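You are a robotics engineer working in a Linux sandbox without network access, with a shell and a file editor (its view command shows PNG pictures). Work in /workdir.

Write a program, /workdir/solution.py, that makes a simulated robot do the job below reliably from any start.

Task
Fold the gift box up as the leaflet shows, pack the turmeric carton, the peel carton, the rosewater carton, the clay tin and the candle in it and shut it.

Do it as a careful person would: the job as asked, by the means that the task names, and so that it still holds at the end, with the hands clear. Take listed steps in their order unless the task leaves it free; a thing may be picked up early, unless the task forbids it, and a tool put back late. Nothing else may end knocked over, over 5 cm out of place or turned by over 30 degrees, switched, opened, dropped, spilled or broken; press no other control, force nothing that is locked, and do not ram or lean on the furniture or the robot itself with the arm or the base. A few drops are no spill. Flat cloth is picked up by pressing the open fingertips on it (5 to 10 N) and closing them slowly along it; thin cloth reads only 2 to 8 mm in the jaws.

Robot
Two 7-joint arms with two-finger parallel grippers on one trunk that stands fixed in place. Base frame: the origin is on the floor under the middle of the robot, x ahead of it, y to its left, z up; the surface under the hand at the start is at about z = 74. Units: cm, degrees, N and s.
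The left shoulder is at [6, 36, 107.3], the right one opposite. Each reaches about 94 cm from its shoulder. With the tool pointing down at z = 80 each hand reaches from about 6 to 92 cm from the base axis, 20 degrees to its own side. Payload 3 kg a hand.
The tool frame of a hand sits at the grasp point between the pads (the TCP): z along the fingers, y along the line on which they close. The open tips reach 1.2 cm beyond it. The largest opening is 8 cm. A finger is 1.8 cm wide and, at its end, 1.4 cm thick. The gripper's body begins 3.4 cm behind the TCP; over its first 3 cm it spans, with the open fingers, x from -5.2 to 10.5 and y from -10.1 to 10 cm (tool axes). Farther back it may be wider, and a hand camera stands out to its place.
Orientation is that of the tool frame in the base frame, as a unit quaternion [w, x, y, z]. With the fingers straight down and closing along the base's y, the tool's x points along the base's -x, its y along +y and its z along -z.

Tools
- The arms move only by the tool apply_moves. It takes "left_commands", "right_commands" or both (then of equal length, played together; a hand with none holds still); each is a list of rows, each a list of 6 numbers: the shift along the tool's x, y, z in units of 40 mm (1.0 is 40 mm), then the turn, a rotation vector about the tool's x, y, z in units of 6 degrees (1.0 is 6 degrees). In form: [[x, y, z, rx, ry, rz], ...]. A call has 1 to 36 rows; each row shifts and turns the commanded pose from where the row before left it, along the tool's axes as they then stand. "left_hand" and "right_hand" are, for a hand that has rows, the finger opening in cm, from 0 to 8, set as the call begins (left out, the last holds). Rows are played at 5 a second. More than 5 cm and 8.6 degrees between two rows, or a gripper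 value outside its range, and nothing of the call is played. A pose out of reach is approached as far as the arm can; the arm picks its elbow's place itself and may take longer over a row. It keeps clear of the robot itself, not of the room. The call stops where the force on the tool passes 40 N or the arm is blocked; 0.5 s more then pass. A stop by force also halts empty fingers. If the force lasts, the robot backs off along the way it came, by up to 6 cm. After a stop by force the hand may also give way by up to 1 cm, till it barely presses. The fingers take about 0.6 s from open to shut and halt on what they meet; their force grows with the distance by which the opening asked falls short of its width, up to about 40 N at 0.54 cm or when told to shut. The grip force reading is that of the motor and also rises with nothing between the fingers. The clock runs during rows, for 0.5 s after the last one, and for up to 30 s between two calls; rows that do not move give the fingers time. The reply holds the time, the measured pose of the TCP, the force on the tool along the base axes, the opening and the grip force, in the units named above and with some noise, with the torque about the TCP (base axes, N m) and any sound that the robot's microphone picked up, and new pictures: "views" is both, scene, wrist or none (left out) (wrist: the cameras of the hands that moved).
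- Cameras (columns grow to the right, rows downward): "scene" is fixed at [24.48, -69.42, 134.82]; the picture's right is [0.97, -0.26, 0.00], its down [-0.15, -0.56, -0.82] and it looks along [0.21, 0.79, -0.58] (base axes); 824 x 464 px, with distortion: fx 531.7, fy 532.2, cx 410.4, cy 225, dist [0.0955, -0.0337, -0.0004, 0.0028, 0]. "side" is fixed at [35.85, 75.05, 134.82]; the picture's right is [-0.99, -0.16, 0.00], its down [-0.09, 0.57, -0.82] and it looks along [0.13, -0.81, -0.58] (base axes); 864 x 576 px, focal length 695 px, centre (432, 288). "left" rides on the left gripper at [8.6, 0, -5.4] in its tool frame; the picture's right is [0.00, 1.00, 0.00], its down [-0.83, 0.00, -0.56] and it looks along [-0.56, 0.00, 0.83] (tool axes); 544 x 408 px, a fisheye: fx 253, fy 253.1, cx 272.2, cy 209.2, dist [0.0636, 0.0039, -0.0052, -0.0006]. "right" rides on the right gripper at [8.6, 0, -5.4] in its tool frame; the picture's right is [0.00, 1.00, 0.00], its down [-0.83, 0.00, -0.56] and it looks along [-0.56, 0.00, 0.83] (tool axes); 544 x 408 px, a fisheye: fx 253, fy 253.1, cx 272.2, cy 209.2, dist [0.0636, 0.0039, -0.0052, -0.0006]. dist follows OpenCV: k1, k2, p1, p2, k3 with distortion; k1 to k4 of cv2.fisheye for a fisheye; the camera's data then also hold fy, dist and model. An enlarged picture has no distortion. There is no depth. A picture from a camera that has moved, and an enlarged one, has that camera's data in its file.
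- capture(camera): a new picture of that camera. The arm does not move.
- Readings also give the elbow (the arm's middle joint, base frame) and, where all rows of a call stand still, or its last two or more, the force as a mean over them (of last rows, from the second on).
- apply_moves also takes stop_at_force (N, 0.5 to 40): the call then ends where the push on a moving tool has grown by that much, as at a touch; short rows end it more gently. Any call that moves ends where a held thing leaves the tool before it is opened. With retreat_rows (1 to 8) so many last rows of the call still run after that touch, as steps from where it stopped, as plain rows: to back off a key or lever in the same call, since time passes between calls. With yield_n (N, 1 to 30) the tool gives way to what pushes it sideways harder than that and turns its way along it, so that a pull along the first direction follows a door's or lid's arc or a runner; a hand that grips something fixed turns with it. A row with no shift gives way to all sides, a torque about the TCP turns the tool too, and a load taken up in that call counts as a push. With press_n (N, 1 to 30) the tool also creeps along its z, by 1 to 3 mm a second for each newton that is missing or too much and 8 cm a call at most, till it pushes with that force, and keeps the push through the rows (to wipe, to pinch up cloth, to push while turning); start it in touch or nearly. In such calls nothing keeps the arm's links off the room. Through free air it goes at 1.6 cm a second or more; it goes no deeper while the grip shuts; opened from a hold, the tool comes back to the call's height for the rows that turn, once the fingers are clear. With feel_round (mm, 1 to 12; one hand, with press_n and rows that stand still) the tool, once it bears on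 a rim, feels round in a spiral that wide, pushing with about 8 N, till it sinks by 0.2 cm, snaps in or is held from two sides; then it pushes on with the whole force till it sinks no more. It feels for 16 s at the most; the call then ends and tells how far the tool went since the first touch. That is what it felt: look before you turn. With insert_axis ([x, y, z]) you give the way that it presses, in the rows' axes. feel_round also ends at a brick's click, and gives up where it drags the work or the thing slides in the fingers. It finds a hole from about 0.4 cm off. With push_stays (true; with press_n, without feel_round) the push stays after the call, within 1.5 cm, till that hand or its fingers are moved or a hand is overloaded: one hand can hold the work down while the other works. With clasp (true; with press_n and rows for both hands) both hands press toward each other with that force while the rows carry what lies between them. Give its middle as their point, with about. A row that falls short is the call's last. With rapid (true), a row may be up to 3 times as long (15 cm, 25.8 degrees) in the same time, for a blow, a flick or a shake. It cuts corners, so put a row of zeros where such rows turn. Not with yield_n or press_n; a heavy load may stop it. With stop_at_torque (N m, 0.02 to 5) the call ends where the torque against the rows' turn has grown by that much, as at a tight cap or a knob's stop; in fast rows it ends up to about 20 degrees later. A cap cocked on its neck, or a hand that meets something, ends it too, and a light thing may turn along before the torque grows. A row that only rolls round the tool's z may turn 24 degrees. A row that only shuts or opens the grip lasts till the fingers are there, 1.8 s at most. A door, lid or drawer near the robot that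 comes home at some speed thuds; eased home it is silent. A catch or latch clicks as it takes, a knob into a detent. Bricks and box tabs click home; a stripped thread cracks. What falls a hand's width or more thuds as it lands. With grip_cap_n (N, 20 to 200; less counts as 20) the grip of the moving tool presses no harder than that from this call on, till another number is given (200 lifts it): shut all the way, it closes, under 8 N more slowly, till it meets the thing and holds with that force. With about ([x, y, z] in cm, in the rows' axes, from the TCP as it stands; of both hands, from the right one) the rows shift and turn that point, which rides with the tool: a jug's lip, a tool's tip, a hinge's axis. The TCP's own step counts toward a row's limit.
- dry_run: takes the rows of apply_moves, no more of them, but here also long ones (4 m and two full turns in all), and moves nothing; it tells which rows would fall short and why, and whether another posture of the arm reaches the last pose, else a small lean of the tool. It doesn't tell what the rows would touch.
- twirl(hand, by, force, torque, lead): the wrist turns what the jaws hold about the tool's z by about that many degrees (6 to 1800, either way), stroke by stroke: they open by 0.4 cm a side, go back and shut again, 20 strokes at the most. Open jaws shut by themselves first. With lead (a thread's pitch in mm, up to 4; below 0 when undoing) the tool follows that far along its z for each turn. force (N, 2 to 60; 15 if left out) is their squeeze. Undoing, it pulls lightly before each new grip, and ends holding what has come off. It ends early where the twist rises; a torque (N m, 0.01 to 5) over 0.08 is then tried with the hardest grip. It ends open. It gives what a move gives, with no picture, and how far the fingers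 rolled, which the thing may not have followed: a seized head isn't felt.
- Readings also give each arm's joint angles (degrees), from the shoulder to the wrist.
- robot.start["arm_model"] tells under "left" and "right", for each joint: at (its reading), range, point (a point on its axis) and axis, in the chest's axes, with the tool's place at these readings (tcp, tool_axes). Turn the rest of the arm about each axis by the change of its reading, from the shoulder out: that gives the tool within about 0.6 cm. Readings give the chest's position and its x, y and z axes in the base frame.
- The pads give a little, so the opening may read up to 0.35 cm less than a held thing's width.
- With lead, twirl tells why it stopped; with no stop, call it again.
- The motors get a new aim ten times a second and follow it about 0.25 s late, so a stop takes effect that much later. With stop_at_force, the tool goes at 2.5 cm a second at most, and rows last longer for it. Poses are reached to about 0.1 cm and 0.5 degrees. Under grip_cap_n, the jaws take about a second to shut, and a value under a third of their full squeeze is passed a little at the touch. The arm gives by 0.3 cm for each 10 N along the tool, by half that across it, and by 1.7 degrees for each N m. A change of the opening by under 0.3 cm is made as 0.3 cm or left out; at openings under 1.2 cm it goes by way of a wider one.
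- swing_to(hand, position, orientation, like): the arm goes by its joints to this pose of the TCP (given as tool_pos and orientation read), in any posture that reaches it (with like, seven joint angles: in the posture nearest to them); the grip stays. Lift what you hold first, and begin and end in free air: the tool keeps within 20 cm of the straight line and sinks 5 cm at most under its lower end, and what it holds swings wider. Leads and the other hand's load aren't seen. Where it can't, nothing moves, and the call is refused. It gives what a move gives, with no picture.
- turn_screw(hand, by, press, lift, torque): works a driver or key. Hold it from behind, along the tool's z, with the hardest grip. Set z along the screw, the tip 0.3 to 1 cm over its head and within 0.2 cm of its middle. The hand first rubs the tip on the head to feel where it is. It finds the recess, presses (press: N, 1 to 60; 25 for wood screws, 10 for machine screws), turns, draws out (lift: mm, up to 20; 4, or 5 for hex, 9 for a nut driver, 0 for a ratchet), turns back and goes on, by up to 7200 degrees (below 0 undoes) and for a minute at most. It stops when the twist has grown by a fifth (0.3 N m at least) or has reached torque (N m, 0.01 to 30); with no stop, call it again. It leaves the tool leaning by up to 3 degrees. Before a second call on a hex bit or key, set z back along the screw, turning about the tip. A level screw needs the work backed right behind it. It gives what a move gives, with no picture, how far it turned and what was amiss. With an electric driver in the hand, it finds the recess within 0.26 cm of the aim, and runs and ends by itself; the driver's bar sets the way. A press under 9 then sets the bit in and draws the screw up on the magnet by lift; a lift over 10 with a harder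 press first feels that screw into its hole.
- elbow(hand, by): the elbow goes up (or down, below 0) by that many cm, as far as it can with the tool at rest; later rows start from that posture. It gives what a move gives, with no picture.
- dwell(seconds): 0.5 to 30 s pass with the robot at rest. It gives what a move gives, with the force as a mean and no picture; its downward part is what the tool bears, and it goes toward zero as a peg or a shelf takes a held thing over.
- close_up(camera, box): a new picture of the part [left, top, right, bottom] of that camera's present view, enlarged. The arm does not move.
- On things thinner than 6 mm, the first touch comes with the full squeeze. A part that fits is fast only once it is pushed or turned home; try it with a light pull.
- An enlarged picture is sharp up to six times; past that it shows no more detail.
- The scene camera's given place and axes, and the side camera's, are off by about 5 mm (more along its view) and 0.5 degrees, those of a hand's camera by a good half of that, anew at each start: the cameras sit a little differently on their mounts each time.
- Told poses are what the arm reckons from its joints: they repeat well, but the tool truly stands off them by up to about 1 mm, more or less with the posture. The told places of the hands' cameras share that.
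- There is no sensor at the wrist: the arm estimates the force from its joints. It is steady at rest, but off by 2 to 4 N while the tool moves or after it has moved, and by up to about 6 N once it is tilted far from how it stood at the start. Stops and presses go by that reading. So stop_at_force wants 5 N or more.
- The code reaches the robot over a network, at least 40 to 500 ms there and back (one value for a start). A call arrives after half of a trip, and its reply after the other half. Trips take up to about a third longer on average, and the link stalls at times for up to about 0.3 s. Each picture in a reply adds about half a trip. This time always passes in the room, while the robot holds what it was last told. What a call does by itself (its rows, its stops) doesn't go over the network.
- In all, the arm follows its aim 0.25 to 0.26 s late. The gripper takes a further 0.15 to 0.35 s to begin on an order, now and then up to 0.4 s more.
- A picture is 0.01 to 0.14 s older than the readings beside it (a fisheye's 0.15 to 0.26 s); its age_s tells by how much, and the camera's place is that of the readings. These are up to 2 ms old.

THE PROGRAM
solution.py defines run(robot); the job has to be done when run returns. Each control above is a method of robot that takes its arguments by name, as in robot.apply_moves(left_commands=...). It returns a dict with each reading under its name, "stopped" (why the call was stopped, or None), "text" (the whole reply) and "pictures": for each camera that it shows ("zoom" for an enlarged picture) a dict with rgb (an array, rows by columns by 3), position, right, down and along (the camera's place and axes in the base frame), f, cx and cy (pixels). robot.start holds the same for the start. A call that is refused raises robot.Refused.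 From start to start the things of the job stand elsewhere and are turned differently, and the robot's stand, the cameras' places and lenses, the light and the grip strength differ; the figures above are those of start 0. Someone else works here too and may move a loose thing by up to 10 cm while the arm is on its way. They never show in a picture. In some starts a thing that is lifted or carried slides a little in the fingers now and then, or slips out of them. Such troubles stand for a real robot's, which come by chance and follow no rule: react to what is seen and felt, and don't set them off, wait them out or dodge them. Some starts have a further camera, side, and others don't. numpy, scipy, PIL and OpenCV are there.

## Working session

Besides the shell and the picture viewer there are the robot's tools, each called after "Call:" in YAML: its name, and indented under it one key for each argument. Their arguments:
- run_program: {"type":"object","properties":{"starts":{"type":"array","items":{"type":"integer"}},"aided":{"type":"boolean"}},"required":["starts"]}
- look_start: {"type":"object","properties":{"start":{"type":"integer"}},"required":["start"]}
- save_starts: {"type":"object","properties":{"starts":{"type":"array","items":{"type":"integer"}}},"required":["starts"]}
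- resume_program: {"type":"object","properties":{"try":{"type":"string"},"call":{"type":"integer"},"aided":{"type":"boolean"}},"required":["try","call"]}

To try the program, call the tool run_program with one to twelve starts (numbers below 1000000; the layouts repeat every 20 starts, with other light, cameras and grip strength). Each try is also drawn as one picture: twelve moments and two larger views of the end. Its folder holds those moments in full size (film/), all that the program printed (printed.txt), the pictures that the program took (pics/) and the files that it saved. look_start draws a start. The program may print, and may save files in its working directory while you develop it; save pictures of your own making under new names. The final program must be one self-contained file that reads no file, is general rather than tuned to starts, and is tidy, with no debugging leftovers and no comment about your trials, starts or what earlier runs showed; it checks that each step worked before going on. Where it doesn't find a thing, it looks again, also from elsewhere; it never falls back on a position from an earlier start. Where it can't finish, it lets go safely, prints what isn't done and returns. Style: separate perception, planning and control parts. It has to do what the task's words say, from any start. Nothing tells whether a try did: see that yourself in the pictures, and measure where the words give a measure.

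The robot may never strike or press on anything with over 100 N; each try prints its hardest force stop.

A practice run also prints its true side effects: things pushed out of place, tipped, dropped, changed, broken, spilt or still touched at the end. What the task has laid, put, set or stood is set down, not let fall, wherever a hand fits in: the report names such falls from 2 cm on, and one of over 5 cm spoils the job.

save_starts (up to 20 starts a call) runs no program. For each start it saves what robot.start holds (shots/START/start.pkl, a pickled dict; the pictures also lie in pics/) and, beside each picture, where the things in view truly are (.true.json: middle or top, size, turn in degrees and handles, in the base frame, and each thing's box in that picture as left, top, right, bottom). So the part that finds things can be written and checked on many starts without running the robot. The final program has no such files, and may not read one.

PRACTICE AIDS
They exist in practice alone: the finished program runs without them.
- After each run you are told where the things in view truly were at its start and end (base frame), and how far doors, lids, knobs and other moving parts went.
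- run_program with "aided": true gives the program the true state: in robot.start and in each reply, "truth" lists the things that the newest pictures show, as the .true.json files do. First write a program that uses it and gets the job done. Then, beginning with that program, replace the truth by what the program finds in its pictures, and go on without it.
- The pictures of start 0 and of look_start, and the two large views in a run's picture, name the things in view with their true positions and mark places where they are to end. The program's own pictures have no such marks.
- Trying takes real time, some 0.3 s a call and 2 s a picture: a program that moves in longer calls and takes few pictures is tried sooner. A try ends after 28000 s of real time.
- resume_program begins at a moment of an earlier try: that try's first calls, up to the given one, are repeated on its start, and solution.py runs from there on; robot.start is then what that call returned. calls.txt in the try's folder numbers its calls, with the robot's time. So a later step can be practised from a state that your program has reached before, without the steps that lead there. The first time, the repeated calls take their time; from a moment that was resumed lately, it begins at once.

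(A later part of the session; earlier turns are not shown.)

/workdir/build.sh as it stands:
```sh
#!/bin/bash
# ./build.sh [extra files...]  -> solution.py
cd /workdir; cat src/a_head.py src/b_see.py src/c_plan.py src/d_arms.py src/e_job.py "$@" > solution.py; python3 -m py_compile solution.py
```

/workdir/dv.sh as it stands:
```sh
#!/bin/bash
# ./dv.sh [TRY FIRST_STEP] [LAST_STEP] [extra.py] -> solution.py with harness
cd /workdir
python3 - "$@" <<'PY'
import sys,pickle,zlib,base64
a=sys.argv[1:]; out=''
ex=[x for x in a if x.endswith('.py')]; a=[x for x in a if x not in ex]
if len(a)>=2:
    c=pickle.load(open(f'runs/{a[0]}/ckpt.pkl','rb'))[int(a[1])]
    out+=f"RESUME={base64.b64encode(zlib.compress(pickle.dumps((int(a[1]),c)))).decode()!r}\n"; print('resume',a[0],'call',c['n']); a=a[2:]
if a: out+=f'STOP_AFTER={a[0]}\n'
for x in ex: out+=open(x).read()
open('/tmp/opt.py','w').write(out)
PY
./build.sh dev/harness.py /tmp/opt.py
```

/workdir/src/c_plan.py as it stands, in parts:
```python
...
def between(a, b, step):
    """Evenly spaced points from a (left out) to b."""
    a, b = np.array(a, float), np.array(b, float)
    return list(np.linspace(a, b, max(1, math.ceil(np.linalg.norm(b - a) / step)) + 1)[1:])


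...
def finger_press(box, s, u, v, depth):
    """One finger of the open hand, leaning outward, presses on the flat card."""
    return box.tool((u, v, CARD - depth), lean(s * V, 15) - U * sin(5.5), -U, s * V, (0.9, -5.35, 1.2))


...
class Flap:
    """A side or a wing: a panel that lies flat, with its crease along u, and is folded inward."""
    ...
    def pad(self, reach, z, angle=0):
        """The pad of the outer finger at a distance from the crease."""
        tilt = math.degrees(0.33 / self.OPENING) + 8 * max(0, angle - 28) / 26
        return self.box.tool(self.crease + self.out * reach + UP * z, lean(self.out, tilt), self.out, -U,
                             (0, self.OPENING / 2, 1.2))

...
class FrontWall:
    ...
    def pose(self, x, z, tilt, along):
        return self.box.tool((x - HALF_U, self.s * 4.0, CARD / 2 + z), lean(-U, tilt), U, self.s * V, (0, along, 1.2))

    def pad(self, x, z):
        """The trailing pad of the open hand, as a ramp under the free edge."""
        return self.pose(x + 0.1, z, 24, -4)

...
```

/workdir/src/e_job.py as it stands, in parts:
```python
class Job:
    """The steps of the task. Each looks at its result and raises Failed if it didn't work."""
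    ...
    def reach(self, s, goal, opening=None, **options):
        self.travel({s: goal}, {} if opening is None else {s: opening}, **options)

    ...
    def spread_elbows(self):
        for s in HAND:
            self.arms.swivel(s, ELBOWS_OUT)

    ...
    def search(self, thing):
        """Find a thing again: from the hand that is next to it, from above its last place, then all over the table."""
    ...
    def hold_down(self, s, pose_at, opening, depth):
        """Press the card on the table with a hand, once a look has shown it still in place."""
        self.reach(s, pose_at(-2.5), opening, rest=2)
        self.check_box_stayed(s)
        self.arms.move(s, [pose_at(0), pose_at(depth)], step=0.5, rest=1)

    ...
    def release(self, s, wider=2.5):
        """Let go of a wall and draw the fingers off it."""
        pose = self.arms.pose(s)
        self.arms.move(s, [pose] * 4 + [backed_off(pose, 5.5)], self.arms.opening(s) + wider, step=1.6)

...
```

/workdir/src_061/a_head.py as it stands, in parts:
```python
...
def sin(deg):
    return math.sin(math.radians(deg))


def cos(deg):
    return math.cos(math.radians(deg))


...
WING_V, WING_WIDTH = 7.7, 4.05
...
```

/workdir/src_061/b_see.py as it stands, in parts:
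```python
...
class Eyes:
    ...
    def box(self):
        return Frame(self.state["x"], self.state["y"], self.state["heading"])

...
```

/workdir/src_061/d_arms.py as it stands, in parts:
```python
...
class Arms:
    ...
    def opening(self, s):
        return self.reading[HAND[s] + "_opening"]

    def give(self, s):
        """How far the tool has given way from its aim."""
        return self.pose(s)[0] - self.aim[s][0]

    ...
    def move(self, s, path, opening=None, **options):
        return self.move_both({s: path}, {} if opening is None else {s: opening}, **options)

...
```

Call:
run_program:
  starts: [8,9,10,11,13,14]
  aided: true

```text
start 8: the program ran to its end; ended at 1107 s after 468 calls; force stops 0; side effects: none; picture: runs/064_start8/film.png
truly, at the start (base frame, cm): gift box middle [55.3, -5.7, 74.1], turned 78.0 degrees; turmeric carton middle [29.4, 23.0, 74.9], turned -116.0 degrees; gift box inside top [55.1, -5.7, 74.3], turned 78.0 degrees; peel carton middle [43.1, 24.5, 74.9], turned -35.0 degrees; rosewater carton middle [51.8, 15.8, 74.9], turned -41.0 degrees; clay tin middle [48.2, -28.8, 74.8], turned -133.0 degrees; candle middle [38.8, -20.8, 74.8], turned -159.0 degrees; gift box left back ear middle [43.5, -14.1, 74.1], turned to 0.0 degrees (shut 90.0, open 0.0); gift box left side middle [53.1, -16.1, 74.1], turned to -0.0 degrees (shut 90.0, open 0.0); gift box left lid wing middle [34.3, -11.1, 74.1], turned to 0.0 degrees (shut 90.0, open 0.0); gift box left front ear middle [62.9, -18.1, 74.1], turned to -0.0 degrees (shut 90.0, open 0.0); gift box back wall middle [45.6, -3.7, 74.1], turned to -0.0 degrees (shut 90.0, open 0.0); gift box right side middle [57.4, 4.6, 74.1], turned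 to -0.0 degrees (shut 90.0, open 0.0); gift box lid middle [36.5, -1.8, 74.1], turned to 0.0 degrees (shut 90.0, open 0.0); gift box right back ear middle [47.9, 6.6, 74.1], turned to 0.0 degrees (shut 90.0, open 0.0); gift box front wall middle [64.9, -7.7, 74.1], turned to -0.0 degrees (shut 90.0, open 0.0)
truly, at the end (base frame, cm): gift box middle [45.0, 2.0, 74.1], turned -108.0 degrees; turmeric carton middle [43.5, 5.8, 75.2], turned -18.0 degrees; gift box inside top [45.2, 2.0, 74.3], turned -108.0 degrees; peel carton middle [49.3, 3.9, 75.2], turned -18.0 degrees; rosewater carton middle [44.5, -1.1, 75.2], turned -108.0 degrees; clay tin middle [41.0, 0.3, 75.1], turned 166.0 degrees; candle middle [48.3, -2.1, 75.1], turned 140.0 degrees; gift box left lid wing middle [47.7, 9.2, 77.3], turned to 92.8 degrees (shut 90.0, open 0.0); gift box left side middle [47.5, 9.8, 76.6], turned to 90.0 degrees (shut 90.0, open 0.0); gift box left front ear middle [39.9, 9.2, 76.6], turned to 89.6 degrees (shut 90.0, open 0.0); gift box right lid wing middle [43.1, -5.3, 77.3], turned to 92.6 degrees (shut 90.0, open 0.0); gift box right back ear middle [50.1, -5.4, 76.6], turned to 89.4 degrees (shut 90.0, open 0.0); gift box right side middle [42.5, -5.8, 76.6], turned to 89.0 degrees (shut 90.0, open 0.0); gift box wall top middle [38.3, 4.2, 79.0], turned to 84.4 degrees (shut 90.0, open 0.0); gift box lid middle [45.7, 1.8, 79.1], turned to 91.2 degrees (shut 90.0, open 0.0); gift box left back ear middle [53.5, 5.0, 76.5], turned to 89.4 degrees (shut 90.0, open 0.0)
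truly, parts that move: gift box left back ear turns from 90 (shut) to 0 (open) degrees: 0 at the start, -36.2 to 148.4 on the way, 89.4 at the end; gift box left side turns from 90 (shut) to 0 (open) degrees: -0 at the start, -0 to 148.7 on the way, 90 at the end; gift box left lid wing turns from 90 (shut) to 0 (open) degrees: 0 at the start, 0 to 158.7 on the way, 92.8 at the end; gift box left front ear turns from 90 (shut) to 0 (open) degrees: -0 at the start, -36.3 to 149.1 on the way, 89.6 at the end; gift box back wall turns from 90 (shut) to 0 (open) degrees: -0 at the start, -0.8 to 38.5 on the way, 37.6 at the end; gift box right side turns from 90 (shut) to 0 (open) degrees: -0 at the start, -0 to 149.7 on the way, 89 at the end; gift box lid turns from 90 (shut) to 0 (open) degrees: 0 at the start, -0.2 to 91.2 on the way, 91.2 at the end; gift box right back ear turns from 90 (shut) to 0 (open) degrees: 0 at the start, -40.6 to 146.9 on the way, 89.4 at the end
The box is folded, packed and shut.
calls 468 time 1106.7

start 9: the program ran to its end; ended at 874 s after 381 calls; force stops 0; side effects: none; picture: runs/064_start9/film.png
truly, at the start (base frame, cm): gift box middle [44.7, -3.8, 74.1], turned -102.0 degrees; turmeric carton middle [32.3, 29.8, 74.9], turned -131.0 degrees; gift box inside top [44.8, -3.9, 74.3], turned -102.0 degrees; peel carton middle [54.7, 31.2, 74.9], turned 178.0 degrees; rosewater carton middle [64.1, 12.5, 74.9], turned 143.0 degrees; clay tin middle [29.3, -19.2, 74.8], turned -143.0 degrees; candle middle [33.7, -28.7, 74.8], turned -166.0 degrees; gift box right lid wing middle [61.7, -17.1, 74.1], turned to 0.0 degrees (shut 90.0, open 0.0); gift box lid middle [63.4, -7.7, 74.1], turned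 to 0.0 degrees (shut 90.0, open 0.0); gift box right back ear middle [52.1, -16.2, 74.1], turned to 0.0 degrees (shut 90.0, open 0.0); gift box lid flap middle [72.0, -9.5, 74.1], turned to 0.0 degrees (shut 90.0, open 0.0); dish lid middle [52.5, 53.5, 75.4], turned -90.0 degrees; gift box back wall middle [54.3, -5.8, 74.1], turned to -0.0 degrees (shut 90.0, open 0.0); loofah pad middle [42.5, 50.5, 74.5], turned -90.0 degrees; gift box left back ear middle [56.4, 4.5, 74.1], turned to 0.0 degrees (shut 90.0, open 0.0); gift box left side middle [46.8, 6.5, 74.1], turned to -0.0 degrees (shut 90.0, open 0.0)
truly, at the end (base frame, cm): gift box middle [45.0, 1.9, 74.1], turned -108.0 degrees; turmeric carton middle [43.7, 5.7, 75.2], turned -18.0 degrees; gift box inside top [45.2, 1.9, 74.3], turned -108.0 degrees; peel carton middle [49.3, 3.8, 75.2], turned 162.0 degrees; rosewater carton middle [44.7, -1.0, 75.2], turned 72.0 degrees; clay tin middle [40.8, 0.3, 75.1], turned 141.0 degrees; candle middle [48.3, -2.0, 75.1], turned 124.0 degrees; gift box left lid wing middle [47.7, 9.1, 77.3], turned to 91.1 degrees (shut 90.0, open 0.0); gift box left side middle [47.5, 9.7, 76.6], turned to 89.4 degrees (shut 90.0, open 0.0); gift box left front ear middle [39.9, 9.1, 76.6], turned to 89.6 degrees (shut 90.0, open 0.0); gift box right lid wing middle [43.1, -5.4, 77.3], turned to 92.6 degrees (shut 90.0, open 0.0); gift box right back ear middle [50.1, -5.5, 76.6], turned to 89.4 degrees (shut 90.0, open 0.0); gift box right side middle [42.5, -5.9, 76.6], turned to 89.2 degrees (shut 90.0, open 0.0); gift box wall top middle [38.3, 4.1, 79.0], turned to 83.2 degrees (shut 90.0, open 0.0); gift box left back ear middle [53.4, 5.0, 76.6], turned to 89.4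 degrees (shut 90.0, open 0.0); gift box lid middle [45.7, 1.7, 79.1], turned to 91.3 degrees (shut 90.0, open 0.0)
truly, parts that move: gift box right lid wing turns from 90 (shut) to 0 (open) degrees: 0 at the start, 0 to 159.4 on the way, 92.6 at the end; gift box lid turns from 90 (shut) to 0 (open) degrees: 0 at the start, -0.1 to 91.3 on the way, 91.3 at the end; gift box right back ear turns from 90 (shut) to 0 (open) degrees: 0 at the start, -44.8 to 147.1 on the way, 89.4 at the end; gift box lid flap turns from 90 (shut) to 0 (open) degrees: 0 at the start, 0 to 105 on the way, 88.1 at the end; gift box back wall turns from 90 (shut) to 0 (open) degrees: -0 at the start, -0.1 to 38.5 on the way, 37.7 at the end; gift box left back ear turns from 90 (shut) to 0 (open) degrees: 0 at the start, -33.9 to 147.4 on the way, 89.4 at the end; gift box left side turns from 90 (shut) to 0 (open) degrees: -0 at the start, -0 to 148.1 on the way, 89.4 at the end; gift box right side turns from 90 (shut) to 0 (open) degrees: -0 at the start, -0 to 150.7 on the way, 89.2 at the end
  [319] let go: the clay tin has been moved
The box is folded, packed and shut.
calls 381 time 874.0

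start 10: the program ran to its end; ended at 932 s after 385 calls; force stops 0; side effects: none; picture: runs/064_start10/film.png
truly, at the start (base frame, cm): gift box middle [44.2, -1.8, 74.1], turned -106.0 degrees; turmeric carton middle [41.7, 31.3, 74.9], turned 96.0 degrees; gift box inside top [44.3, -1.9, 74.3], turned -106.0 degrees; peel carton middle [45.2, 21.4, 74.9], turned 70.0 degrees; rosewater carton middle [32.2, 23.8, 74.9], turned -128.0 degrees; clay tin middle [30.3, -17.3, 74.8], turned -6.0 degrees; candle middle [42.2, -20.9, 74.8], turned -163.0 degrees; gift box right lid wing middle [60.3, -16.2, 74.1], turned to 0.0 degrees (shut 90.0, open 0.0); gift box right back ear middle [50.7, -14.6, 74.1], turned to 0.0 degrees (shut 90.0, open 0.0); gift box lid middle [62.6, -7.0, 74.1], turned to 0.0 degrees (shut 90.0, open 0.0); gift box back wall middle [53.6, -4.5, 74.1], turned to -0.0 degrees (shut 90.0, open 0.0); gift box right side middle [41.3, -12.0, 74.1], turned to -0.0 degrees (shut 90.0, open 0.0); gift box lid flap middle [71.1, -9.4, 74.1], turned to 0.0 degrees (shut 90.0, open 0.0); dish lid middle [52.5, 53.5, 75.4], turned -90.0 degrees; gift box left lid wing middle [65.5, 2.1, 74.1], turned to 0.0 degrees (shut 90.0, open 0.0); gift box left back ear middle [56.4, 5.7, 74.1], turned to 0.0 degrees (shut 90.0, open 0.0)
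truly, at the end (base frame, cm): gift box middle [45.0, 1.9, 74.1], turned -108.0 degrees; turmeric carton middle [43.3, 5.5, 75.2], turned 162.0 degrees; gift box inside top [45.1, 1.9, 74.3], turned -108.0 degrees; peel carton middle [49.0, 3.7, 75.2], turned 162.0 degrees; rosewater carton middle [44.4, -1.2, 75.2], turned -108.0 degrees; clay tin middle [40.9, 0.3, 75.1], turned -80.0 degrees; candle middle [48.0, -2.1, 75.1], turned 126.0 degrees; gift box left lid wing middle [47.7, 9.1, 77.3], turned to 92.6 degrees (shut 90.0, open 0.0); gift box left side middle [47.5, 9.7, 76.6], turned to 89.7 degrees (shut 90.0, open 0.0); gift box left front ear middle [39.8, 9.1, 76.6], turned to 89.6 degrees (shut 90.0, open 0.0); gift box right lid wing middle [42.9, -5.4, 77.3], turned to 93.0 degrees (shut 90.0, open 0.0); gift box right back ear middle [50.0, -5.5, 76.6], turned to 89.4 degrees (shut 90.0, open 0.0); gift box right side middle [42.4, -5.9, 76.6], turned to 89.0 degrees (shut 90.0, open 0.0); gift box wall top middle [38.2, 4.1, 79.0], turned to 84.1 degrees (shut 90.0, open 0.0); gift box lid middle [45.6, 1.7, 79.1], turned to 91.1 degrees (shut 90.0, open 0.0); gift box left back ear middle [53.4, 4.9, 76.6], turned to 89.4 degrees (shut 90.0, open 0.0)
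truly, parts that move: gift box right lid wing turns from 90 (shut) to 0 (open) degrees: 0 at the start, 0 to 160 on the way, 93 at the end; gift box right back ear turns from 90 (shut) to 0 (open) degrees: 0 at the start, -36.1 to 148.6 on the way, 89.4 at the end; gift box lid turns from 90 (shut) to 0 (open) degrees: 0 at the start, -0.2 to 91.1 on the way, 91.1 at the end; gift box back wall turns from 90 (shut) to 0 (open) degrees: -0 at the start, -0.4 to 39 on the way, 38.6 at the end; gift box right side turns from 90 (shut) to 0 (open) degrees: -0 at the start, -0 to 148.6 on the way, 89 at the end; gift box lid flap turns from 90 (shut) to 0 (open) degrees: 0 at the start, 0 to 104.5 on the way, 88.3 at the end; gift box left lid wing turns from 90 (shut) to 0 (open) degrees: 0 at the start, 0 to 158.4 on the way, 92.6 at the end; gift box left back ear turns from 90 (shut) to 0 (open) degrees: 0 at the start, -32.8 to 148.2 on the way, 89.4 at the end
The box is folded, packed and shut.
calls 385 time 931.9

start 11: the program ran to its end; ended at 901 s after 339 calls; force stops 0; side effects: none; picture: runs/064_start11/film.png
truly, at the start (base frame, cm): gift box middle [46.8, 5.5, 74.1], turned -84.0 degrees; turmeric carton middle [50.7, 40.5, 74.9], turned 95.0 degrees; gift box inside top [47.0, 5.5, 74.3], turned -84.0 degrees; peel carton middle [49.1, 24.5, 74.9], turned 35.0 degrees; rosewater carton middle [63.1, 26.4, 74.9], turned 26.0 degrees; clay tin middle [28.8, -12.1, 74.8], turned 10.0 degrees; candle middle [51.6, -18.2, 74.8], turned -148.0 degrees; gift box left side middle [45.7, 16.0, 74.1], turned to -0.0 degrees (shut 90.0, open 0.0); gift box left back ear middle [55.5, 17.0, 74.1], turned to 0.0 degrees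 (shut 90.0, open 0.0); gift box right lid wing middle [67.1, -2.0, 74.1], turned to 0.0 degrees (shut 90.0, open 0.0); loofah pad middle [42.5, 60.5, 74.5], turned -90.0 degrees; gift box right back ear middle [57.6, -4.0, 74.1], turned to 0.0 degrees (shut 90.0, open 0.0); gift box left front ear middle [35.8, 15.0, 74.1], turned to -0.0 degrees (shut 90.0, open 0.0); dish lid middle [52.5, 63.5, 75.4], turned -90.0 degrees; gift box left lid wing middle [65.2, 16.9, 74.1], turned to 0.0 degrees (shut 90.0, open 0.0); gift box right side middle [47.8, -5.0, 74.1], turned to -0.0 degrees (shut 90.0, open 0.0)
truly, at the end (base frame, cm): gift box middle [35.3, -1.0, 74.2], turned -96.0 degrees; turmeric carton middle [50.7, 40.5, 74.9], turned 95.0 degrees; gift box inside top [35.4, -1.0, 74.3], turned -96.0 degrees; peel carton middle [49.1, 24.5, 74.9], turned 35.0 degrees; rosewater carton middle [63.1, 26.4, 74.9], turned 26.0 degrees; clay tin middle [38.1, -21.9, 74.8], turned 10.0 degrees; candle middle [52.2, -22.9, 74.8], turned -148.0 degrees; gift box left back ear middle [43.1, 3.7, 76.6], turned to 84.3 degrees (shut 90.0, open 0.0); gift box right back ear middle [41.9, -7.3, 76.6], turned to 86.1 degrees (shut 90.0, open 0.0); gift box left lid wing middle [55.4, 4.4, 76.0], turned to 94.7 degrees (shut 90.0, open 0.0); gift box right lid wing middle [53.6, -12.5, 74.2], turned to 0.3 degrees (shut 90.0, open 0.0); gift box left side middle [36.1, 7.1, 76.6], turned to 89.3 degrees (shut 90.0, open 0.0); gift box right side middle [34.4, -9.2, 76.6], turned to 89.0 degrees (shut 90.0, open 0.0); gift box back wall middle [45.0, -2.1, 74.2], turned to -0.0 degrees (shut 90.0, open 0.0); gift box lid middle [54.3, -3.0, 74.2], turned to 0.0 degrees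 (shut 90.0, open 0.0); gift box left front ear middle [28.8, 4.9, 76.6], turned to 89.6 degrees (shut 90.0, open 0.0)
truly, parts that move: gift box left side turns from 90 (shut) to 0 (open) degrees: -0 at the start, -0 to 150.5 on the way, 89.3 at the end; gift box left back ear turns from 90 (shut) to 0 (open) degrees: 0 at the start, -43.8 to 147.1 on the way, 84.3 at the end; gift box right lid wing turns from 90 (shut) to 0 (open) degrees: 0 at the start, 0 to 12.1 on the way, 0.3 at the end; gift box right back ear turns from 90 (shut) to 0 (open) degrees: 0 at the start, -32.4 to 149.5 on the way, 86.1 at the end; gift box left front ear turns from 90 (shut) to 0 (open) degrees: -0 at the start, -43.8 to 149.2 on the way, 89.6 at the end; gift box left lid wing turns from 90 (shut) to 0 (open) degrees: 0 at the start, 0 to 160.2 on the way, 94.7 at the end; gift box right side turns from 90 (shut) to 0 (open) degrees: -0 at the start, -0 to 147.7 on the way, 89 at the end; gift box right front ear turns from 90 (shut) to 0 (open) degrees: -0 at the start, -32.4 to 150.1 on the way, 89.6 at the end
  [339] let go: folding the right wing: it did not take
Stopped: folding the right wing: it did not take. Not done: fold the wings; fold the back wall and the flap; set the box ready for packing; pack the turmeric carton; pack the peel carton; pack the rosewater carton; pack the clay tin; pack the candle; check the packed box; shut the lid; take the hands away
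calls 339 time None

start 13: the program ran to its end; ended at 925 s after 392 calls; force stops 0; side effects: none; picture: runs/064_start13/film.png
truly, at the start (base frame, cm): gift box middle [40.2, -2.3, 74.1], turned -78.0 degrees; turmeric carton middle [36.4, 18.2, 74.9], turned 41.0 degrees; gift box inside top [40.3, -2.3, 74.3], turned -78.0 degrees; peel carton middle [70.5, 25.2, 74.9], turned 136.0 degrees; rosewater carton middle [48.9, 23.9, 74.9], turned -5.0 degrees; clay tin middle [46.0, -22.2, 74.8], turned 2.0 degrees; candle middle [59.6, -26.4, 74.8], turned -73.0 degrees; gift box right back ear middle [51.9, -10.5, 74.1], turned to 0.0 degrees (shut 90.0, open 0.0); gift box left lid wing middle [57.1, 11.1, 74.1], turned to 0.0 degrees (shut 90.0, open 0.0); gift box right lid wing middle [61.2, -7.5, 74.1], turned to 0.0 degrees (shut 90.0, open 0.0); gift box right side middle [42.4, -12.6, 74.1], turned to -0.0 degrees (shut 90.0, open 0.0); gift box left back ear middle [47.5, 10.1, 74.1], turned to 0.0 degrees (shut 90.0, open 0.0); gift box lid flap middle [67.5, 3.6, 74.1], turned to 0.0 degrees (shut 90.0, open 0.0); dish lid middle [52.5, 53.5, 75.4], turned -90.0 degrees; gift box right front ear middle [32.6, -14.7, 74.1], turned to -0.0 degrees (shut 90.0, open 0.0); gift box lid middle [58.8, 1.7, 74.1], turned to 0.0 degrees (shut 90.0, open 0.0)
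truly, at the end (base frame, cm): gift box middle [45.1, 2.1, 74.1], turned -108.0 degrees; turmeric carton middle [43.6, 5.6, 75.2], turned -18.0 degrees; gift box inside top [45.2, 2.0, 74.3], turned -108.0 degrees; peel carton middle [49.3, 3.9, 75.2], turned 162.0 degrees; rosewater carton middle [44.8, -1.1, 75.2], turned -108.0 degrees; clay tin middle [41.2, 0.2, 75.1], turned -72.0 degrees; candle middle [48.4, -2.2, 75.1], turned -141.0 degrees; gift box left lid wing middle [47.8, 9.2, 77.4], turned to 92.5 degrees (shut 90.0, open 0.0); gift box left side middle [47.6, 9.8, 76.6], turned to 89.1 degrees (shut 90.0, open 0.0); gift box left front ear middle [39.9, 9.2, 76.6], turned to 89.6 degrees (shut 90.0, open 0.0); gift box right lid wing middle [43.1, -5.3, 77.4], turned to 91.6 degrees (shut 90.0, open 0.0); gift box right back ear middle [50.1, -5.4, 76.6], turned to 89.4 degrees (shut 90.0, open 0.0); gift box right side middle [42.6, -5.7, 76.6], turned to 89.0 degrees (shut 90.0, open 0.0); gift box wall top middle [38.3, 4.2, 79.0], turned to 83.8 degrees (shut 90.0, open 0.0); gift box lid middle [45.8, 1.8, 79.2], turned to 90.4 degrees (shut 90.0, open 0.0); gift box left back ear middle [53.5, 5.1, 76.6], turned to 89.4 degrees (shut 90.0, open 0.0)
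truly, parts that move: gift box right back ear turns from 90 (shut) to 0 (open) degrees: 0 at the start, -31.8 to 148.6 on the way, 89.4 at the end; gift box left lid wing turns from 90 (shut) to 0 (open) degrees: 0 at the start, 0 to 158.7 on the way, 92.5 at the end; gift box right lid wing turns from 90 (shut) to 0 (open) degrees: 0 at the start, 0 to 158.4 on the way, 91.6 at the end; gift box right side turns from 90 (shut) to 0 (open) degrees: -0 at the start, -0 to 147.6 on the way, 89 at the end; gift box left back ear turns from 90 (shut) to 0 (open) degrees: 0 at the start, -37.9 to 147.2 on the way, 89.4 at the end; gift box lid flap turns from 90 (shut) to 0 (open) degrees: 0 at the start, 0 to 104.6 on the way, 88.7 at the end; gift box right front ear turns from 90 (shut) to 0 (open) degrees: -0 at the start, -31.8 to 148.3 on the way, 89.6 at the end; gift box lid turns from 90 (shut) to 0 (open) degrees: 0 at the start, -0.2 to 90.4 on the way, 90.4 at the end
  [15] let go: the turmeric carton has been moved
The box is folded, packed and shut.
calls 392 time 924.8

start 14: the program ran to its end; ended at 841 s after 366 calls; force stops 0; side effects: none; picture: runs/064_start14/film.png
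truly, at the start (base frame, cm): gift box middle [39.2, -3.4, 74.1], turned -104.0 degrees; turmeric carton middle [64.6, 14.8, 74.9], turned -68.0 degrees; gift box inside top [39.4, -3.5, 74.3], turned -104.0 degrees; peel carton middle [44.2, 17.5, 74.9], turned -133.0 degrees; rosewater carton middle [40.0, 26.2, 74.9], turned -131.0 degrees; clay tin middle [29.9, -23.5, 74.8], turned -136.0 degrees; candle middle [44.6, -27.7, 74.8], turned -119.0 degrees; gift box right lid wing middle [55.7, -17.4, 74.1], turned to 0.0 degrees (shut 90.0, open 0.0); gift box left back ear middle [51.3, 4.4, 74.1], turned to 0.0 degrees (shut 90.0, open 0.0); gift box left side middle [41.8, 6.8, 74.1], turned to -0.0 degrees (shut 90.0, open 0.0); gift box left lid wing middle [60.4, 1.1, 74.1], turned to 0.0 degrees (shut 90.0, open 0.0); gift box lid flap middle [66.3, -10.2, 74.1], turned to 0.0 degrees (shut 90.0, open 0.0); gift box right back ear middle [46.1, -16.0, 74.1], turned to 0.0 degrees (shut 90.0, open 0.0); gift box lid middle [57.8, -8.1, 74.1], turned to 0.0 degrees (shut 90.0, open 0.0); gift box left front ear middle [32.1, 9.3, 74.1], turned to -0.0 degrees (shut 90.0, open 0.0); gift box back wall middle [48.7, -5.8, 74.1], turned to -0.0 degrees (shut 90.0, open 0.0)
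truly, at the end (base frame, cm): gift box middle [45.0, 2.1, 74.1], turned -108.0 degrees; turmeric carton middle [43.3, 5.6, 75.2], turned -18.0 degrees; gift box inside top [45.2, 2.0, 74.3], turned -108.0 degrees; peel carton middle [49.1, 3.8, 75.2], turned -18.0 degrees; rosewater carton middle [44.8, -1.0, 75.2], turned -108.0 degrees; clay tin middle [41.0, 0.2, 75.1], turned 158.0 degrees; candle middle [48.3, -2.0, 75.1], turned 176.0 degrees; gift box left lid wing middle [47.7, 9.2, 77.3], turned to 92.7 degrees (shut 90.0, open 0.0); gift box left side middle [47.5, 9.9, 76.6], turned to 89.6 degrees (shut 90.0, open 0.0); gift box left front ear middle [39.9, 9.3, 76.6], turned to 89.6 degrees (shut 90.0, open 0.0); gift box right lid wing middle [43.0, -5.3, 77.3], turned to 92.8 degrees (shut 90.0, open 0.0); gift box right back ear middle [50.0, -5.3, 76.6], turned to 89.4 degrees (shut 90.0, open 0.0); gift box right side middle [42.5, -5.7, 76.6], turned to 89.1 degrees (shut 90.0, open 0.0); gift box wall top middle [38.2, 4.3, 79.0], turned to 83.6 degrees (shut 90.0, open 0.0); gift box lid middle [45.7, 1.9, 79.1], turned to 91.6 degrees (shut 90.0, open 0.0); gift box left back ear middle [53.4, 5.1, 76.6], turned to 89.4 degrees (shut 90.0, open 0.0)
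truly, parts that move: gift box right lid wing turns from 90 (shut) to 0 (open) degrees: 0 at the start, 0 to 160 on the way, 92.8 at the end; gift box left back ear turns from 90 (shut) to 0 (open) degrees: 0 at the start, -43.9 to 147.7 on the way, 89.4 at the end; gift box left side turns from 90 (shut) to 0 (open) degrees: -0 at the start, -0 to 150.5 on the way, 89.6 at the end; gift box left lid wing turns from 90 (shut) to 0 (open) degrees: 0 at the start, 0 to 159 on the way, 92.7 at the end; gift box lid flap turns from 90 (shut) to 0 (open) degrees: 0 at the start, 0 to 104.7 on the way, 87.9 at the end; gift box right back ear turns from 90 (shut) to 0 (open) degrees: 0 at the start, -42.3 to 148.4 on the way, 89.4 at the end; gift box lid turns from 90 (shut) to 0 (open) degrees: 0 at the start, -0.2 to 91.6 on the way, 91.6 at the end; gift box left front ear turns from 90 (shut) to 0 (open) degrees: -0 at the start, -44 to 148.8 on the way, 89.6 at the end
The box is folded, packed and shut.
calls 366 time 841.4
```

```bash
cd /workdir && grep -n "^== 6" runs/064_start11/log.txt; ./lg 064_start11 205 275 | cut -c1-200
```

```text
200:== 6 fold the wings (after call 204)
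[205 513s] hold_down:1287 R t(15.13 -4.43 3.56) e(-.01 -.03 .03) F(-0 1 2) o8.01 |
   STAYED True .0s misfit 005
[207 516s] hold_down:1289 R t(15.17 -4.28 .78) e(0 .12 .75) F(-2 -1 17) o7.9 |
[208 520s] lift_edge:1294 L t(21.29 8.84 2.24) e(0 -.02 .08) F(2 0 2) o6.5 |
[209 523s] lift_edge:1296 L t(21.28 8.34 .26) e(0 .27 .15) F(-2 6 5) o6.6 |
[210 526s] lift_edge:1297 L t(21.36 8.08 1.09) e(.08 .45 -.12) F(1 8 -3) o6.71 | lw=12
[211 527s] lift_edge:1298 L t(21.29 9.00 1.27) e(.01 .04 .06) F(1 -3 -1) o6.5 | lw=-0
[212 530s] lift_edge:1296 L t(21.28 8.25 .26) e(0 .19 .15) F(-1 3 6) o6.55 |
[213 534s] lift_edge:1297 L t(21.31 7.41 1.94) e(.03 .03 -.01) F(1 -0 -0) o6.5 |
[214 536s] lift_edge:1298 L t(21.26 9.04 1.98) e(-.03 .08 .03) F(-1 -1 1) o6.5 |
[215 539s] lift_edge:1296 L t(21.28 8.23 .24) e(0 .16 .13) F(-1 3 7) o6.58 |
[216 545s] lift_edge:1297 L t(21.18 6.52 3.76) e(0 .03 .07) F(1 1 1) o6.5 |
[217 548s] lift_edge:1298 L t(21.21 9.05 3.23) e(.03 .11 -.01) F(-1 -3 1) o6.5 |
[218 552s] push_over:1304 L t(21.15 13.50 2.37) e(-.04 .12 .02) F(2 1 1) o0.0 |
[219 555s] push_over:1305 L t(21.20 9.84 2.73) e(.01 .06 0) F(-2 1 1) o0.0 |
[220 559s] push_over:1308 L t(21.16 5.79 1.02) e(-.02 .12 -.02) F(2 -1 2) o0.0 |
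[221 566s] push_over:1310 L t(21.17 5.81 1.04) e(-.01 .14 0) F(2 -1 2) o0.0 R t(15.15 -4.41 .76) e(.07 -.01 .74) F(-2 -5 18) o7.9 |
[222 568s] push_over:1311 L t(21.20 10.81 5.32) e(.01 .18 -.03) F(2 -1 -1) o0.0 |
[223 571s] look_at_box:1083 L t(10.86 15.64 21.81) e(-.02 .12 -.02) F(1 -1 -0) o7.98 R t(14.19 -15.82 21.85) e(.02 -.02 .02) F(-1 -1 0) o8.01 |
   SEE .6s box(35.1 -1.0 -6.5) err(-.04 -.07)-.5 misfit 000 fw=90/89 wt=86/86 iw=98/93 ls=92/89 lfe=88/90 lbe=85/84 rs=90/89 rfe=88/90 rbe=89/86
[226 574s] swivel:1033 L t(10.88 15.53 21.81) e(0 .01 -.02) F(-2 -1 0) o7.98 |
[227 576s] hold_down:1287 R t(15.05 -4.46 3.55) e(-.05 .01 .02) F(0 1 -1) o8.01 |
   STAYED True .0s misfit 002
[229 579s] hold_down:1289 R t(15.16 -4.45 .78) e(.03 .02 .76) F(-3 -5 18) o7.88 |
[230 583s] lift_edge:1294 L t(21.34 8.75 2.22) e(0 .02 .06) F(-0 -1 0) o6.47 |
[231 587s] lift_edge:1296 L t(21.33 8.18 .22) e(0 .24 .11) F(-0 4 4) o6.58 |
[232 589s] lift_edge:1297 L t(21.22 8.39 1.04) e(.03 .52 -.17) F(3 9 -1) o6.66 | box(35.1 -.9 74.2)y-7t0 lw=12
[233 591s] lift_edge:1298 L t(21.16 9.23 1.27) e(-.02 .02 .06) F(0 -1 2) o6.47 | lw=2
[234 594s] lift_edge:1296 L t(21.18 8.55 .23) e(-.01 .23 .12) F(1 3 1) o6.55 |
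[235 598s] lift_edge:1297 L t(21.25 8.13 1.80) e(.05 .50 -.15) F(0 9 -1) o6.66 | lw=25
[236 599s] lift_edge:1298 L t(21.15 9.29 1.94) e(-.04 .08 -.01) F(-1 -3 1) o6.47 | lw=8
[237 603s] lift_edge:1296 L t(21.15 8.56 .21) e(-.05 .24 .10) F(-2 4 7) o6.55 |
[238 609s] lift_edge:1297 L t(21.18 6.98 3.56) e(-.04 .22 -.13) F(0 5 -3) o6.55 | lw=54
[239 611s] lift_edge:1298 L t(21.12 9.36 3.21) e(-.07 .16 -.03) F(-4 -2 0) o6.47 | lw=24
[240 615s] push_over:1304 L t(21.07 13.72 2.37) e(-.08 .08 .02) F(1 -0 1) o0.0 |
[241 618s] push_over:1305 L t(21.17 10.34 2.75) e(-.01 .31 .02) F(-2 5 2) o0.0 | lw=65
[242 623s] push_over:1308 L t(21.16 6.05 1.16) e(-.06 .13 .12) F(-2 1 4) o0.0 | lw=160
[243 630s] push_over:1310 L t(21.17 6.04 1.14) e(-.05 .12 .10) F(-2 1 4) o0.0 R t(15.29 -4.20 .78) e(.08 .01 .76) F(-2 -6 18) o7.9 |
[244 632s] push_over:1311 L t(21.16 10.98 5.34) e(-.02 .09 -.01) F(1 -2 1) o0.0 | lw=95
[245 635s] look_at_box:1083 L t(10.67 15.82 21.75) e(-.02 .15 -.08) F(0 -0 1) o8.01 R t(14.57 -15.63 21.91) e(.04 -.03 .08) F(-0 -1 -0) o8.01 |
[246 636s] look_at_box:1083 L t(10.75 15.68 21.88) e(.06 .01 .05) F(-0 0 -1) o8.01 |
   SEE .1s box(35.1 -1.0 -6.8) err(0 -.07)0.2 misfit 000 fw=90/89 wt=86/86 iw=98/93 ls=92/89 lfe=88/90 lbe=85/84 lw=98/95 rs=91/89 rfe=88/90 rbe=89/86
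[249 638s] swivel:1033 L t(10.75 15.67 21.87) e(.06 0 .04) F(0 -1 2) o8.01 |
[250 642s] hold_down:1287 L t(15.12 4.28 3.51) e(-.03 .03 -.02) F(1 0 2) o8.01 |
   STAYED True .0s misfit 012
[252 644s] hold_down:1289 L t(15.23 4.25 .81) e(.04 -.01 .79) F(-5 2 23) o7.85 |
[253 649s] lift_edge:1294 R t(21.34 -8.99 2.26) e(.01 0 .10) F(-0 -1 -1) o6.5 |
[254 652s] lift_edge:1296 R t(21.36 -8.26 .23) e(.03 -.06 .12) F(1 -2 4) o6.53 |
[255 655s] lift_edge:1297 R t(21.30 -7.77 1.28) e(-.03 -.01 .07) F(1 -1 0) o6.5 |
[256 657s] lift_edge:1298 R t(21.36 -9.13 1.31) e(.02 -.04 .10) F(-2 -0 -0) o6.5 |
[257 660s] lift_edge:1296 R t(21.36 -8.27 .22) e(.03 -.07 .11) F(1 -1 4) o6.53 |
[258 663s] lift_edge:1297 R t(21.35 -7.58 2.01) e(.02 -.07 .06) F(-1 -1 -1) o6.5 |
[259 665s] lift_edge:1298 R t(21.32 -9.14 1.99) e(-.01 -.05 .04) F(0 1 -0) o6.5 |
[260 668s] lift_edge:1296 R t(21.34 -8.34 .22) e(.01 -.15 .11) F(1 -2 2) o6.55 |
[261 675s] lift_edge:1297 R t(21.33 -6.76 3.71) e(.01 -.13 .02) F(2 0 0) o6.5 |
[262 677s] lift_edge:1298 R t(21.36 -9.24 3.29) e(.03 -.15 .05) F(1 1 -0) o6.5 |
[263 681s] push_over:1304 R t(21.34 -13.66 2.41) e(-.01 -.15 .06) F(1 -1 2) o0.0 |
[264 682s] push_over:1304 R t(21.34 -13.50 2.34) e(-.01 .01 -.01) F(1 -1 1) o0.0 |
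[265 686s] push_over:1305 R t(21.41 -9.88 2.68) e(.07 .03 -.05) F(-0 -1 -1) o0.0 |
[266 690s] push_over:1308 R t(21.40 -5.75 1.01) e(.08 .06 -.03) F(1 0 -0) o0.0 |
[267 696s] push_over:1310 L t(15.26 4.23 .81) e(.08 -.02 .79) F(-5 2 21) o7.88 R t(21.40 -5.76 1.02) e(.09 .05 -.02) F(1 0 -0) o0.0 |
[268 699s] push_over:1311 R t(21.35 -10.73 5.34) e(.01 .04 -.01) F(-0 1 -1) o0.0 |
[269 702s] look_at_box:1083 L t(10.76 15.64 21.84) e(.03 .02 .01) F(0 -1 -0) o8.01 R t(14.63 -15.64 21.79) e(.07 .02 -.04) F(2 -1 -1) o8.01 |
   SEE .6s box(35.1 -.9 -6.7) err(.02 -.05)0.3 misfit 000 fw=90/89 wt=85/86 iw=98/93 ls=92/89 lfe=88/90 lbe=85/84 lw=98/95 rs=90/89 rfe=88/90 rbe=89/86
[272 705s] swivel:1033 L t(10.77 15.60 21.83) e(.04 -.02 0) F(-1 0 2) o8.01 |
[273 706s] swivel:1033 R t(14.55 -15.68 21.79) e(0 -.03 -.04) F(1 -1 -1) o8.01 |
[274 710s] hold_down:1287 L t(15.13 4.28 3.49) e(-.04 -.01 -.04) F(0 -1 3) o8.01 |
   STAYED True .0s misfit 007
```

```bash
cd /workdir && cat > dev/edges.py <<'EOF'
import re,sys
for run in sys.argv[1:]:
    rows=[]; cur=None
    for l in open(f'/workdir/runs/{run}/log.txt'):
        m=re.match(r'\[(\d+) \d+s\] (lift_edge|feel_edge):(\d+)\S* ([LR]) t\((\S+) (\S+) (\S+)\) e\((\S+) (\S+) (\S+)\) F\((\S+) (\S+) (\S+)\)',l)
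        if m:
            s=1 if m[4]=='L' else -1
            if cur is None: cur=[f"{m[1]} {m[4]}{'w' if float(m[5])>10 else 's'}"]; rows.append(cur)
            a=re.search(r' [lr][sw]=(-?\d+)',l)
            cur.append(f"{float(m[9])*s*100:.0f}/{float(m[12])*s:.0f}"+(f"[{a[1]}]" if a else ''))
        elif l.startswith('['): cur=None
    print(run)
    for r in rows: print('  ',*r)
EOF
python3 dev/edges.py 062_start{0,1,4,5,6,7} 064_start{8,9,10,11,13,14}
```

```text
062_start0
   28 Ls -11/1 23/10 45/-1
   40 Ls 4/0 26/7 50/11[14] 11/-0[0] 24/5 51/11[24] 10/-1[6] 23/5 22/3[54] 11/-1[24]
   62 Rs -1/-2 26/7 39/13[13] -8/0[0] 17/3 38/13[24] -4/-3[6] 9/3 12/1[54] 4/-0[24]
   182 Lw -2/0 34/8 54/11[13] 0/-1[-0] 24/5 52/9[24] 3/-1[6] 18/3 21/5[54] 7/1[24]
   205 Rw -0/-2 17/2 40/6[12] 2/-2[0] 9/0 12/-2 4/-1 13/2 10/-0 11/-1
   229 Rw -3/-1 20/3 40/8[14] 5/-2[-0] 13/3 42/7[24] 1/-2[6] 13/1 18/3[53] 11/-2[23]
062_start1
   28 Ls -2/-0 36/8 50/12[11] 3/0[-0] 39/9 53/11[22] 2/-1[5] 32/7 26/5[52] 11/0[23]
   51 Rs 2/-1 21/7 42/11[13] 2/-2[0] 19/3 42/9[24] -1/-1[6] 13/3 18/3[53] 9/-1[24]
   173 Lw 1/1 26/6 52/9[12] 2/-1[-0] 22/5 51/10[23] 8/-1[5] 16/3 27/4[52] 6/-2[23]
   195 Rw 10/-1 16/1 41/5[12] 9/-2[-0] 22/2 11/-2 9/-1 23/2 12/-2 11/-2
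   220 Rw 3/-1 18/3 39/7[13] 2/-3[-0] 14/3 40/9[22] 3/-2[5] 14/1 19/2[52] 11/-2[23]
062_start4
   64 Ls -4/0 24/7 46/12[11] -1/-1[0] 24/7 43/12[23] -0/0[6] 19/5 18/4[53] 8/0[24]
   87 Rs 5/1 16/7 40/10[12] 1/-1[-0] 23/7 44/8[23] 4/0[5] 23/9 23/4[52] 8/-1[23]
   210 Lw 2/0 18/3 41/7[13] -0/-2[0] 18/2 6/1[4] 4/0 19/5 25/5[52] 10/0[22]
   233 Rw -2/1 18/7 44/11[11] 3/-1[-0] 17/4 49/11[22] 2/-0[5] 17/4 27/7[52] 11/-0[23]
062_start5
   64 Ls -3/-1 -1/0 14/5 45/10[11] 1/-1[-0] 12/5 47/11[22] 2/0[5] 14/6 18/4[52] 3/-1[23]
   88 Rs 3/0 28/6 46/13[13] -1/-2[0] 23/5 50/13[24] 7/0[6] 24/5 19/4[54] 8/-0[24]
   210 Lw -3/-1 13/6 40/8[12] 1/-1[-0] 19/5 40/8[22] 2/-0[5] 19/5 19/5[52] 10/-1[23]
   233 Rw 1/0 19/5 38/9[13] 2/-1[0] 13/3 3/0 1/-1 11/3 6/-1[2] 11/-2
   256 Rw 0/-1 23/6 41/10[14] -0/-1[4] 31/6 42/8[25] 3/-1[7] 22/4 20/4[53] 10/-1[23]
062_start6
   53 Ls -4/0 27/9 48/15[13] 1/-0[0] 24/7 49/14[24] 0/-1[6] 20/8 16/5[55] 2/-2[25]
   75 Rs 7/-1 13/3 44/9[12] 11/-2[0] 21/5 44/9[23] 12/-1[6] 33/5 22/2[52] 13/-0[23]
   200 Lw -7/0 17/5 46/10[12] -2/0[-0] 16/5 -0/1[4] -1/-0 15/3 27/8[52] 7/-0[23]
   223 Rw -4/-2 13/2 37/6[11] 1/-2[-0] 23/3 5/-2[4] 3/-1 15/4 25/3[51] 12/-2[22]
062_start7
   68 Ls 5/1 25/9 52/13[13] 4/1[0] 27/7 54/13[24] 6/-0[6] 18/5 17/3[54] 11/-2[24]
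   91 Rs 5/1 24/6 49/14[11] 6/1[-0] 29/6 45/11[24] 1/0[6] 28/8 21/4[53] 5/1[23]
   213 Lw 3/3 20/6 42/9[12] 3/0[0] 12/5 0/2[4] 8/-0 13/5 23/6[52] 11/1[22]
   236 Rw 5/2 20/6 46/9[12] 3/1[-0] 20/3 47/10[23] 5/1[6] 17/2 26/5[52] 14/1[23]
064_start8
   124 Ls -2/-0 25/7 52/12[11] -2/-1[-0] 20/8 51/13[22] 1/-1[5] 21/7 12/5[54] -0/-1[24]
   147 Rs 1/-0 26/7 45/16[12] 3/-1[0] 26/8 50/14[23] 5/-1[6] 26/8 14/5[54] 8/-0[24]
   268 Lw -0/1 15/6 43/11[12] -1/-1[-0] 13/4 7/1 -2/-1 20/5 6/0 7/-0
   291 Lw 0/0 20/5 45/11[12] -3/-1[2] 29/6 51/10[23] 4/-1[6] 26/6 27/4[52] 9/-2[23]
   313 Rw 4/1 22/8 48/13[13] 2/0[-0] 19/7 11/1[4] 7/-0 23/6 28/7[52] 10/0[24]
064_start9
   41 Ls -5/3 16/8 37/13[13] -5/-0[0] 14/8 42/13[24] -4/3[6] 10/10 11/5[54] -2/1[24]
   63 Rs 8/1 30/8 49/13[12] 8/-1[0] 26/6 52/12[23] 12/-1[6] 32/8 20/4[55] 11/-0[24]
   186 Lw -2/3 10/6 36/11[12] 0/1[-0] 7/6 2/2[3] 6/1 13/4 21/8[51] 6/0[22]
   208 Rw 6/1 24/6 50/10[13] 7/-0[-0] 24/5 49/9[23] 5/1[6] 28/5 23/4[53] 18/-0[24]
064_start10
   41 Ls 2/-0 28/6 47/12[13] 5/-0[0] 23/5 46/12[24] 6/0[6] 16/6 15/3[55] 13/-2[24]
   63 Rs 1/-1 23/8 39/11[13] 1/-1[0] 15/5 8/-0[5] 2/-1 11/5 15/3[54] 5/-2[24]
   186 Lw -3/-0 22/3 44/9[12] 5/-1[0] 16/3 8/-1 2/-0 17/1 14/1 11/-0
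   209 Lw -4/1 19/6 48/10[12] -3/-0[0] 20/6 48/10[24] 4/-1[6] 15/4 21/4[53] 5/-1[24]
   232 Rw 1/-1 25/5 47/10[11] 7/-1[-0] 18/3 48/11[22] 14/-0[5] 38/5 27/5[52] 16/-1[23]
064_start11
   63 Ls -6/-0 24/7 49/11[13] -8/-4[0] 23/6 47/11[25] -3/-2[6] 18/4 14/1[55] 2/-3[25]
   84 Rs 12/-0 17/2 41/11[13] 8/-1[0] 38/6 8/0[2] 15/0 35/6 32/5[52] 19/-2[23]
   208 Lw -2/0 27/6 45/8[12] 4/-3[-0] 19/3 3/-0 8/-1 16/3 3/1 11/-3
   230 Lw 2/-1 24/4 52/9[12] 2/-1[2] 23/3 50/9[25] 8/-3[8] 24/4 22/5[54] 16/-2[24]
   253 Rw 0/1 6/2 1/1 4/0 7/1 7/1 5/-1 15/2 13/-0 15/-1
   277 Rw -2/-1 8/4 32/8[12] -0/-1[0] 14/3 5/-0 8/-1 19/4 7/0 11/-0
   300 Rw -3/1 4/2 30/9[12] -0/-1[0] 3/2 7/0 -1/-0 14/2 9/-1 6/-1
   321 Rw 10/-0 17/1 8/1 16/-1 20/3 16/-1 15/-0 19/2 25/-0 19/0
064_start13
   35 Ls -2/-0 24/6 53/10[12] 1/-1[-0] 24/6 51/11[24] 6/-1[6] 20/4 23/5[54] 9/0[24]
   58 Rs 2/0 -1/1 19/7 41/11[13] 1/-3[-0] 12/4 38/11[24] 3/-2[6] 17/5 14/4[53] 5/-1[23]
   178 Lw 3/0 16/3 41/8[13] 4/0[0] 15/4 6/-0 4/-1 10/3 14/2 12/-0
   201 Lw 2/-1 18/3 43/8[12] 3/-3[0] 21/2 1/-0 3/-2 27/4 7/-0 9/-2
   224 Lw -0/-1 19/5 48/8[12] 0/-0[-0] 20/3 8/-0[3] 4/-2 19/3 31/5[52] 13/-1[23]
   247 Rw -5/-0 20/5 46/9[12] -3/-1[-0] 14/4 10/0[2] 0/-1 15/5 29/6[51] 11/-1[22]
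064_start14
   42 Ls 2/-1 32/9 57/13[12] 3/-1[0] 29/8 53/12[24] 1/0[6] 23/5 20/3[55] 11/-1[24]
   64 Rs 3/-2 27/4 48/12[12] -1/-2[0] 20/5 47/12[23] 8/-2[6] 18/5 17/3[54] 7/-1[24]
   189 Lw -3/-0 25/7 51/9[12] 1/0[0] 24/5 50/9[24] 5/-0[6] 17/4 21/3[54] 9/-0[24]
   212 Rw 9/-2 23/5 52/8[10] 9/-1[0] 27/4 53/9[21] 13/-2[5] 26/2 36/3[51] 13/-3[22]
```

```bash
cd /workdir && cat > dev/exp_edge.py <<'EOF'

def fold_wings(self):
    arms, eyes = self.arms, self.eyes
    s=-1; box=eyes.box; u=21.3
    flap=Flap(box,s,u,WING_V,WING_WIDTH)
    self.spread_elbows()
    self.hold_down(-s, lambda depth: finger_press(box, -s, u - 0.8, -s * 5, depth), 8, 1.0)
    self.reach(s, flap.pad(flap.width + 0.5, 2), Flap.OPENING)
    w=flap.width; out=box.R@flap.out
    def trial(name,first,pre,da,top=14,rest=1,press=-0.05):
        beside=w+0.5
        arms.move(s,[flap.pad(beside,z) for z in (0.7,0.3,0.1,press)]+[flap.pad(*p) for p in between((beside,press),(w-first,press),0.13)],step=0.6,rest=rest)
        e0=arms.give(s)@out; f0=arms.reading['right_wrist_force']@out
        arms.move(s,[flap.pad((w-np.interp(a,[0,6,25],[first,pre,pre]))*cos(a),(w-0.25)*sin(a),a) for a in np.arange(da,top+.1,da)])
        def rep():
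            p,R=arms.pose(s); tip=p+R[:,2]*1.2+R[:,1]*np.sign(R[:,1]@out)*arms.opening(s)/2
            a=SPY.T['gift box right lid wing']['now']
            return f"a={a:.1f} over={.15+w*sin(a)+.15*cos(a)-(tip[2]-74):.2f} e={arms.give(s)@out:.2f} F={arms.reading['right_wrist_force']@out:.0f}"
        r1=rep(); arms.move(s,[arms.aim[s]]*3); r2=rep()
        arms.move(s,flap.release(top))
        print(name,f'app {e0:.2f}/{f0:.0f} |',r1,'|',r2,'| rest',SPY.T['gift box right lid wing']['now'],f'base {arms.give(s)@out:.2f}')
    trial('std   ',.3,.6,2)
    trial('fast  ',.3,.6,7)
    trial('pre   ',.6,.6,2)
    trial('prefas',.6,.6,7)
    trial('std   ',.3,.6,2)
    trial('deep  ',.6,.9,2)
    trial('deeppr',.9,.9,2)
    trial('deepfa',.9,.9,7)
    trial('press ',.9,.9,7,press=-.25)
    trial('1.2   ',1.2,1.2,7)
Job.fold_wings=fold_wings
EOF
./dv.sh 064_start11 6 6 dev/exp_edge.py
```

```text
resume 064_start11 call 204
```

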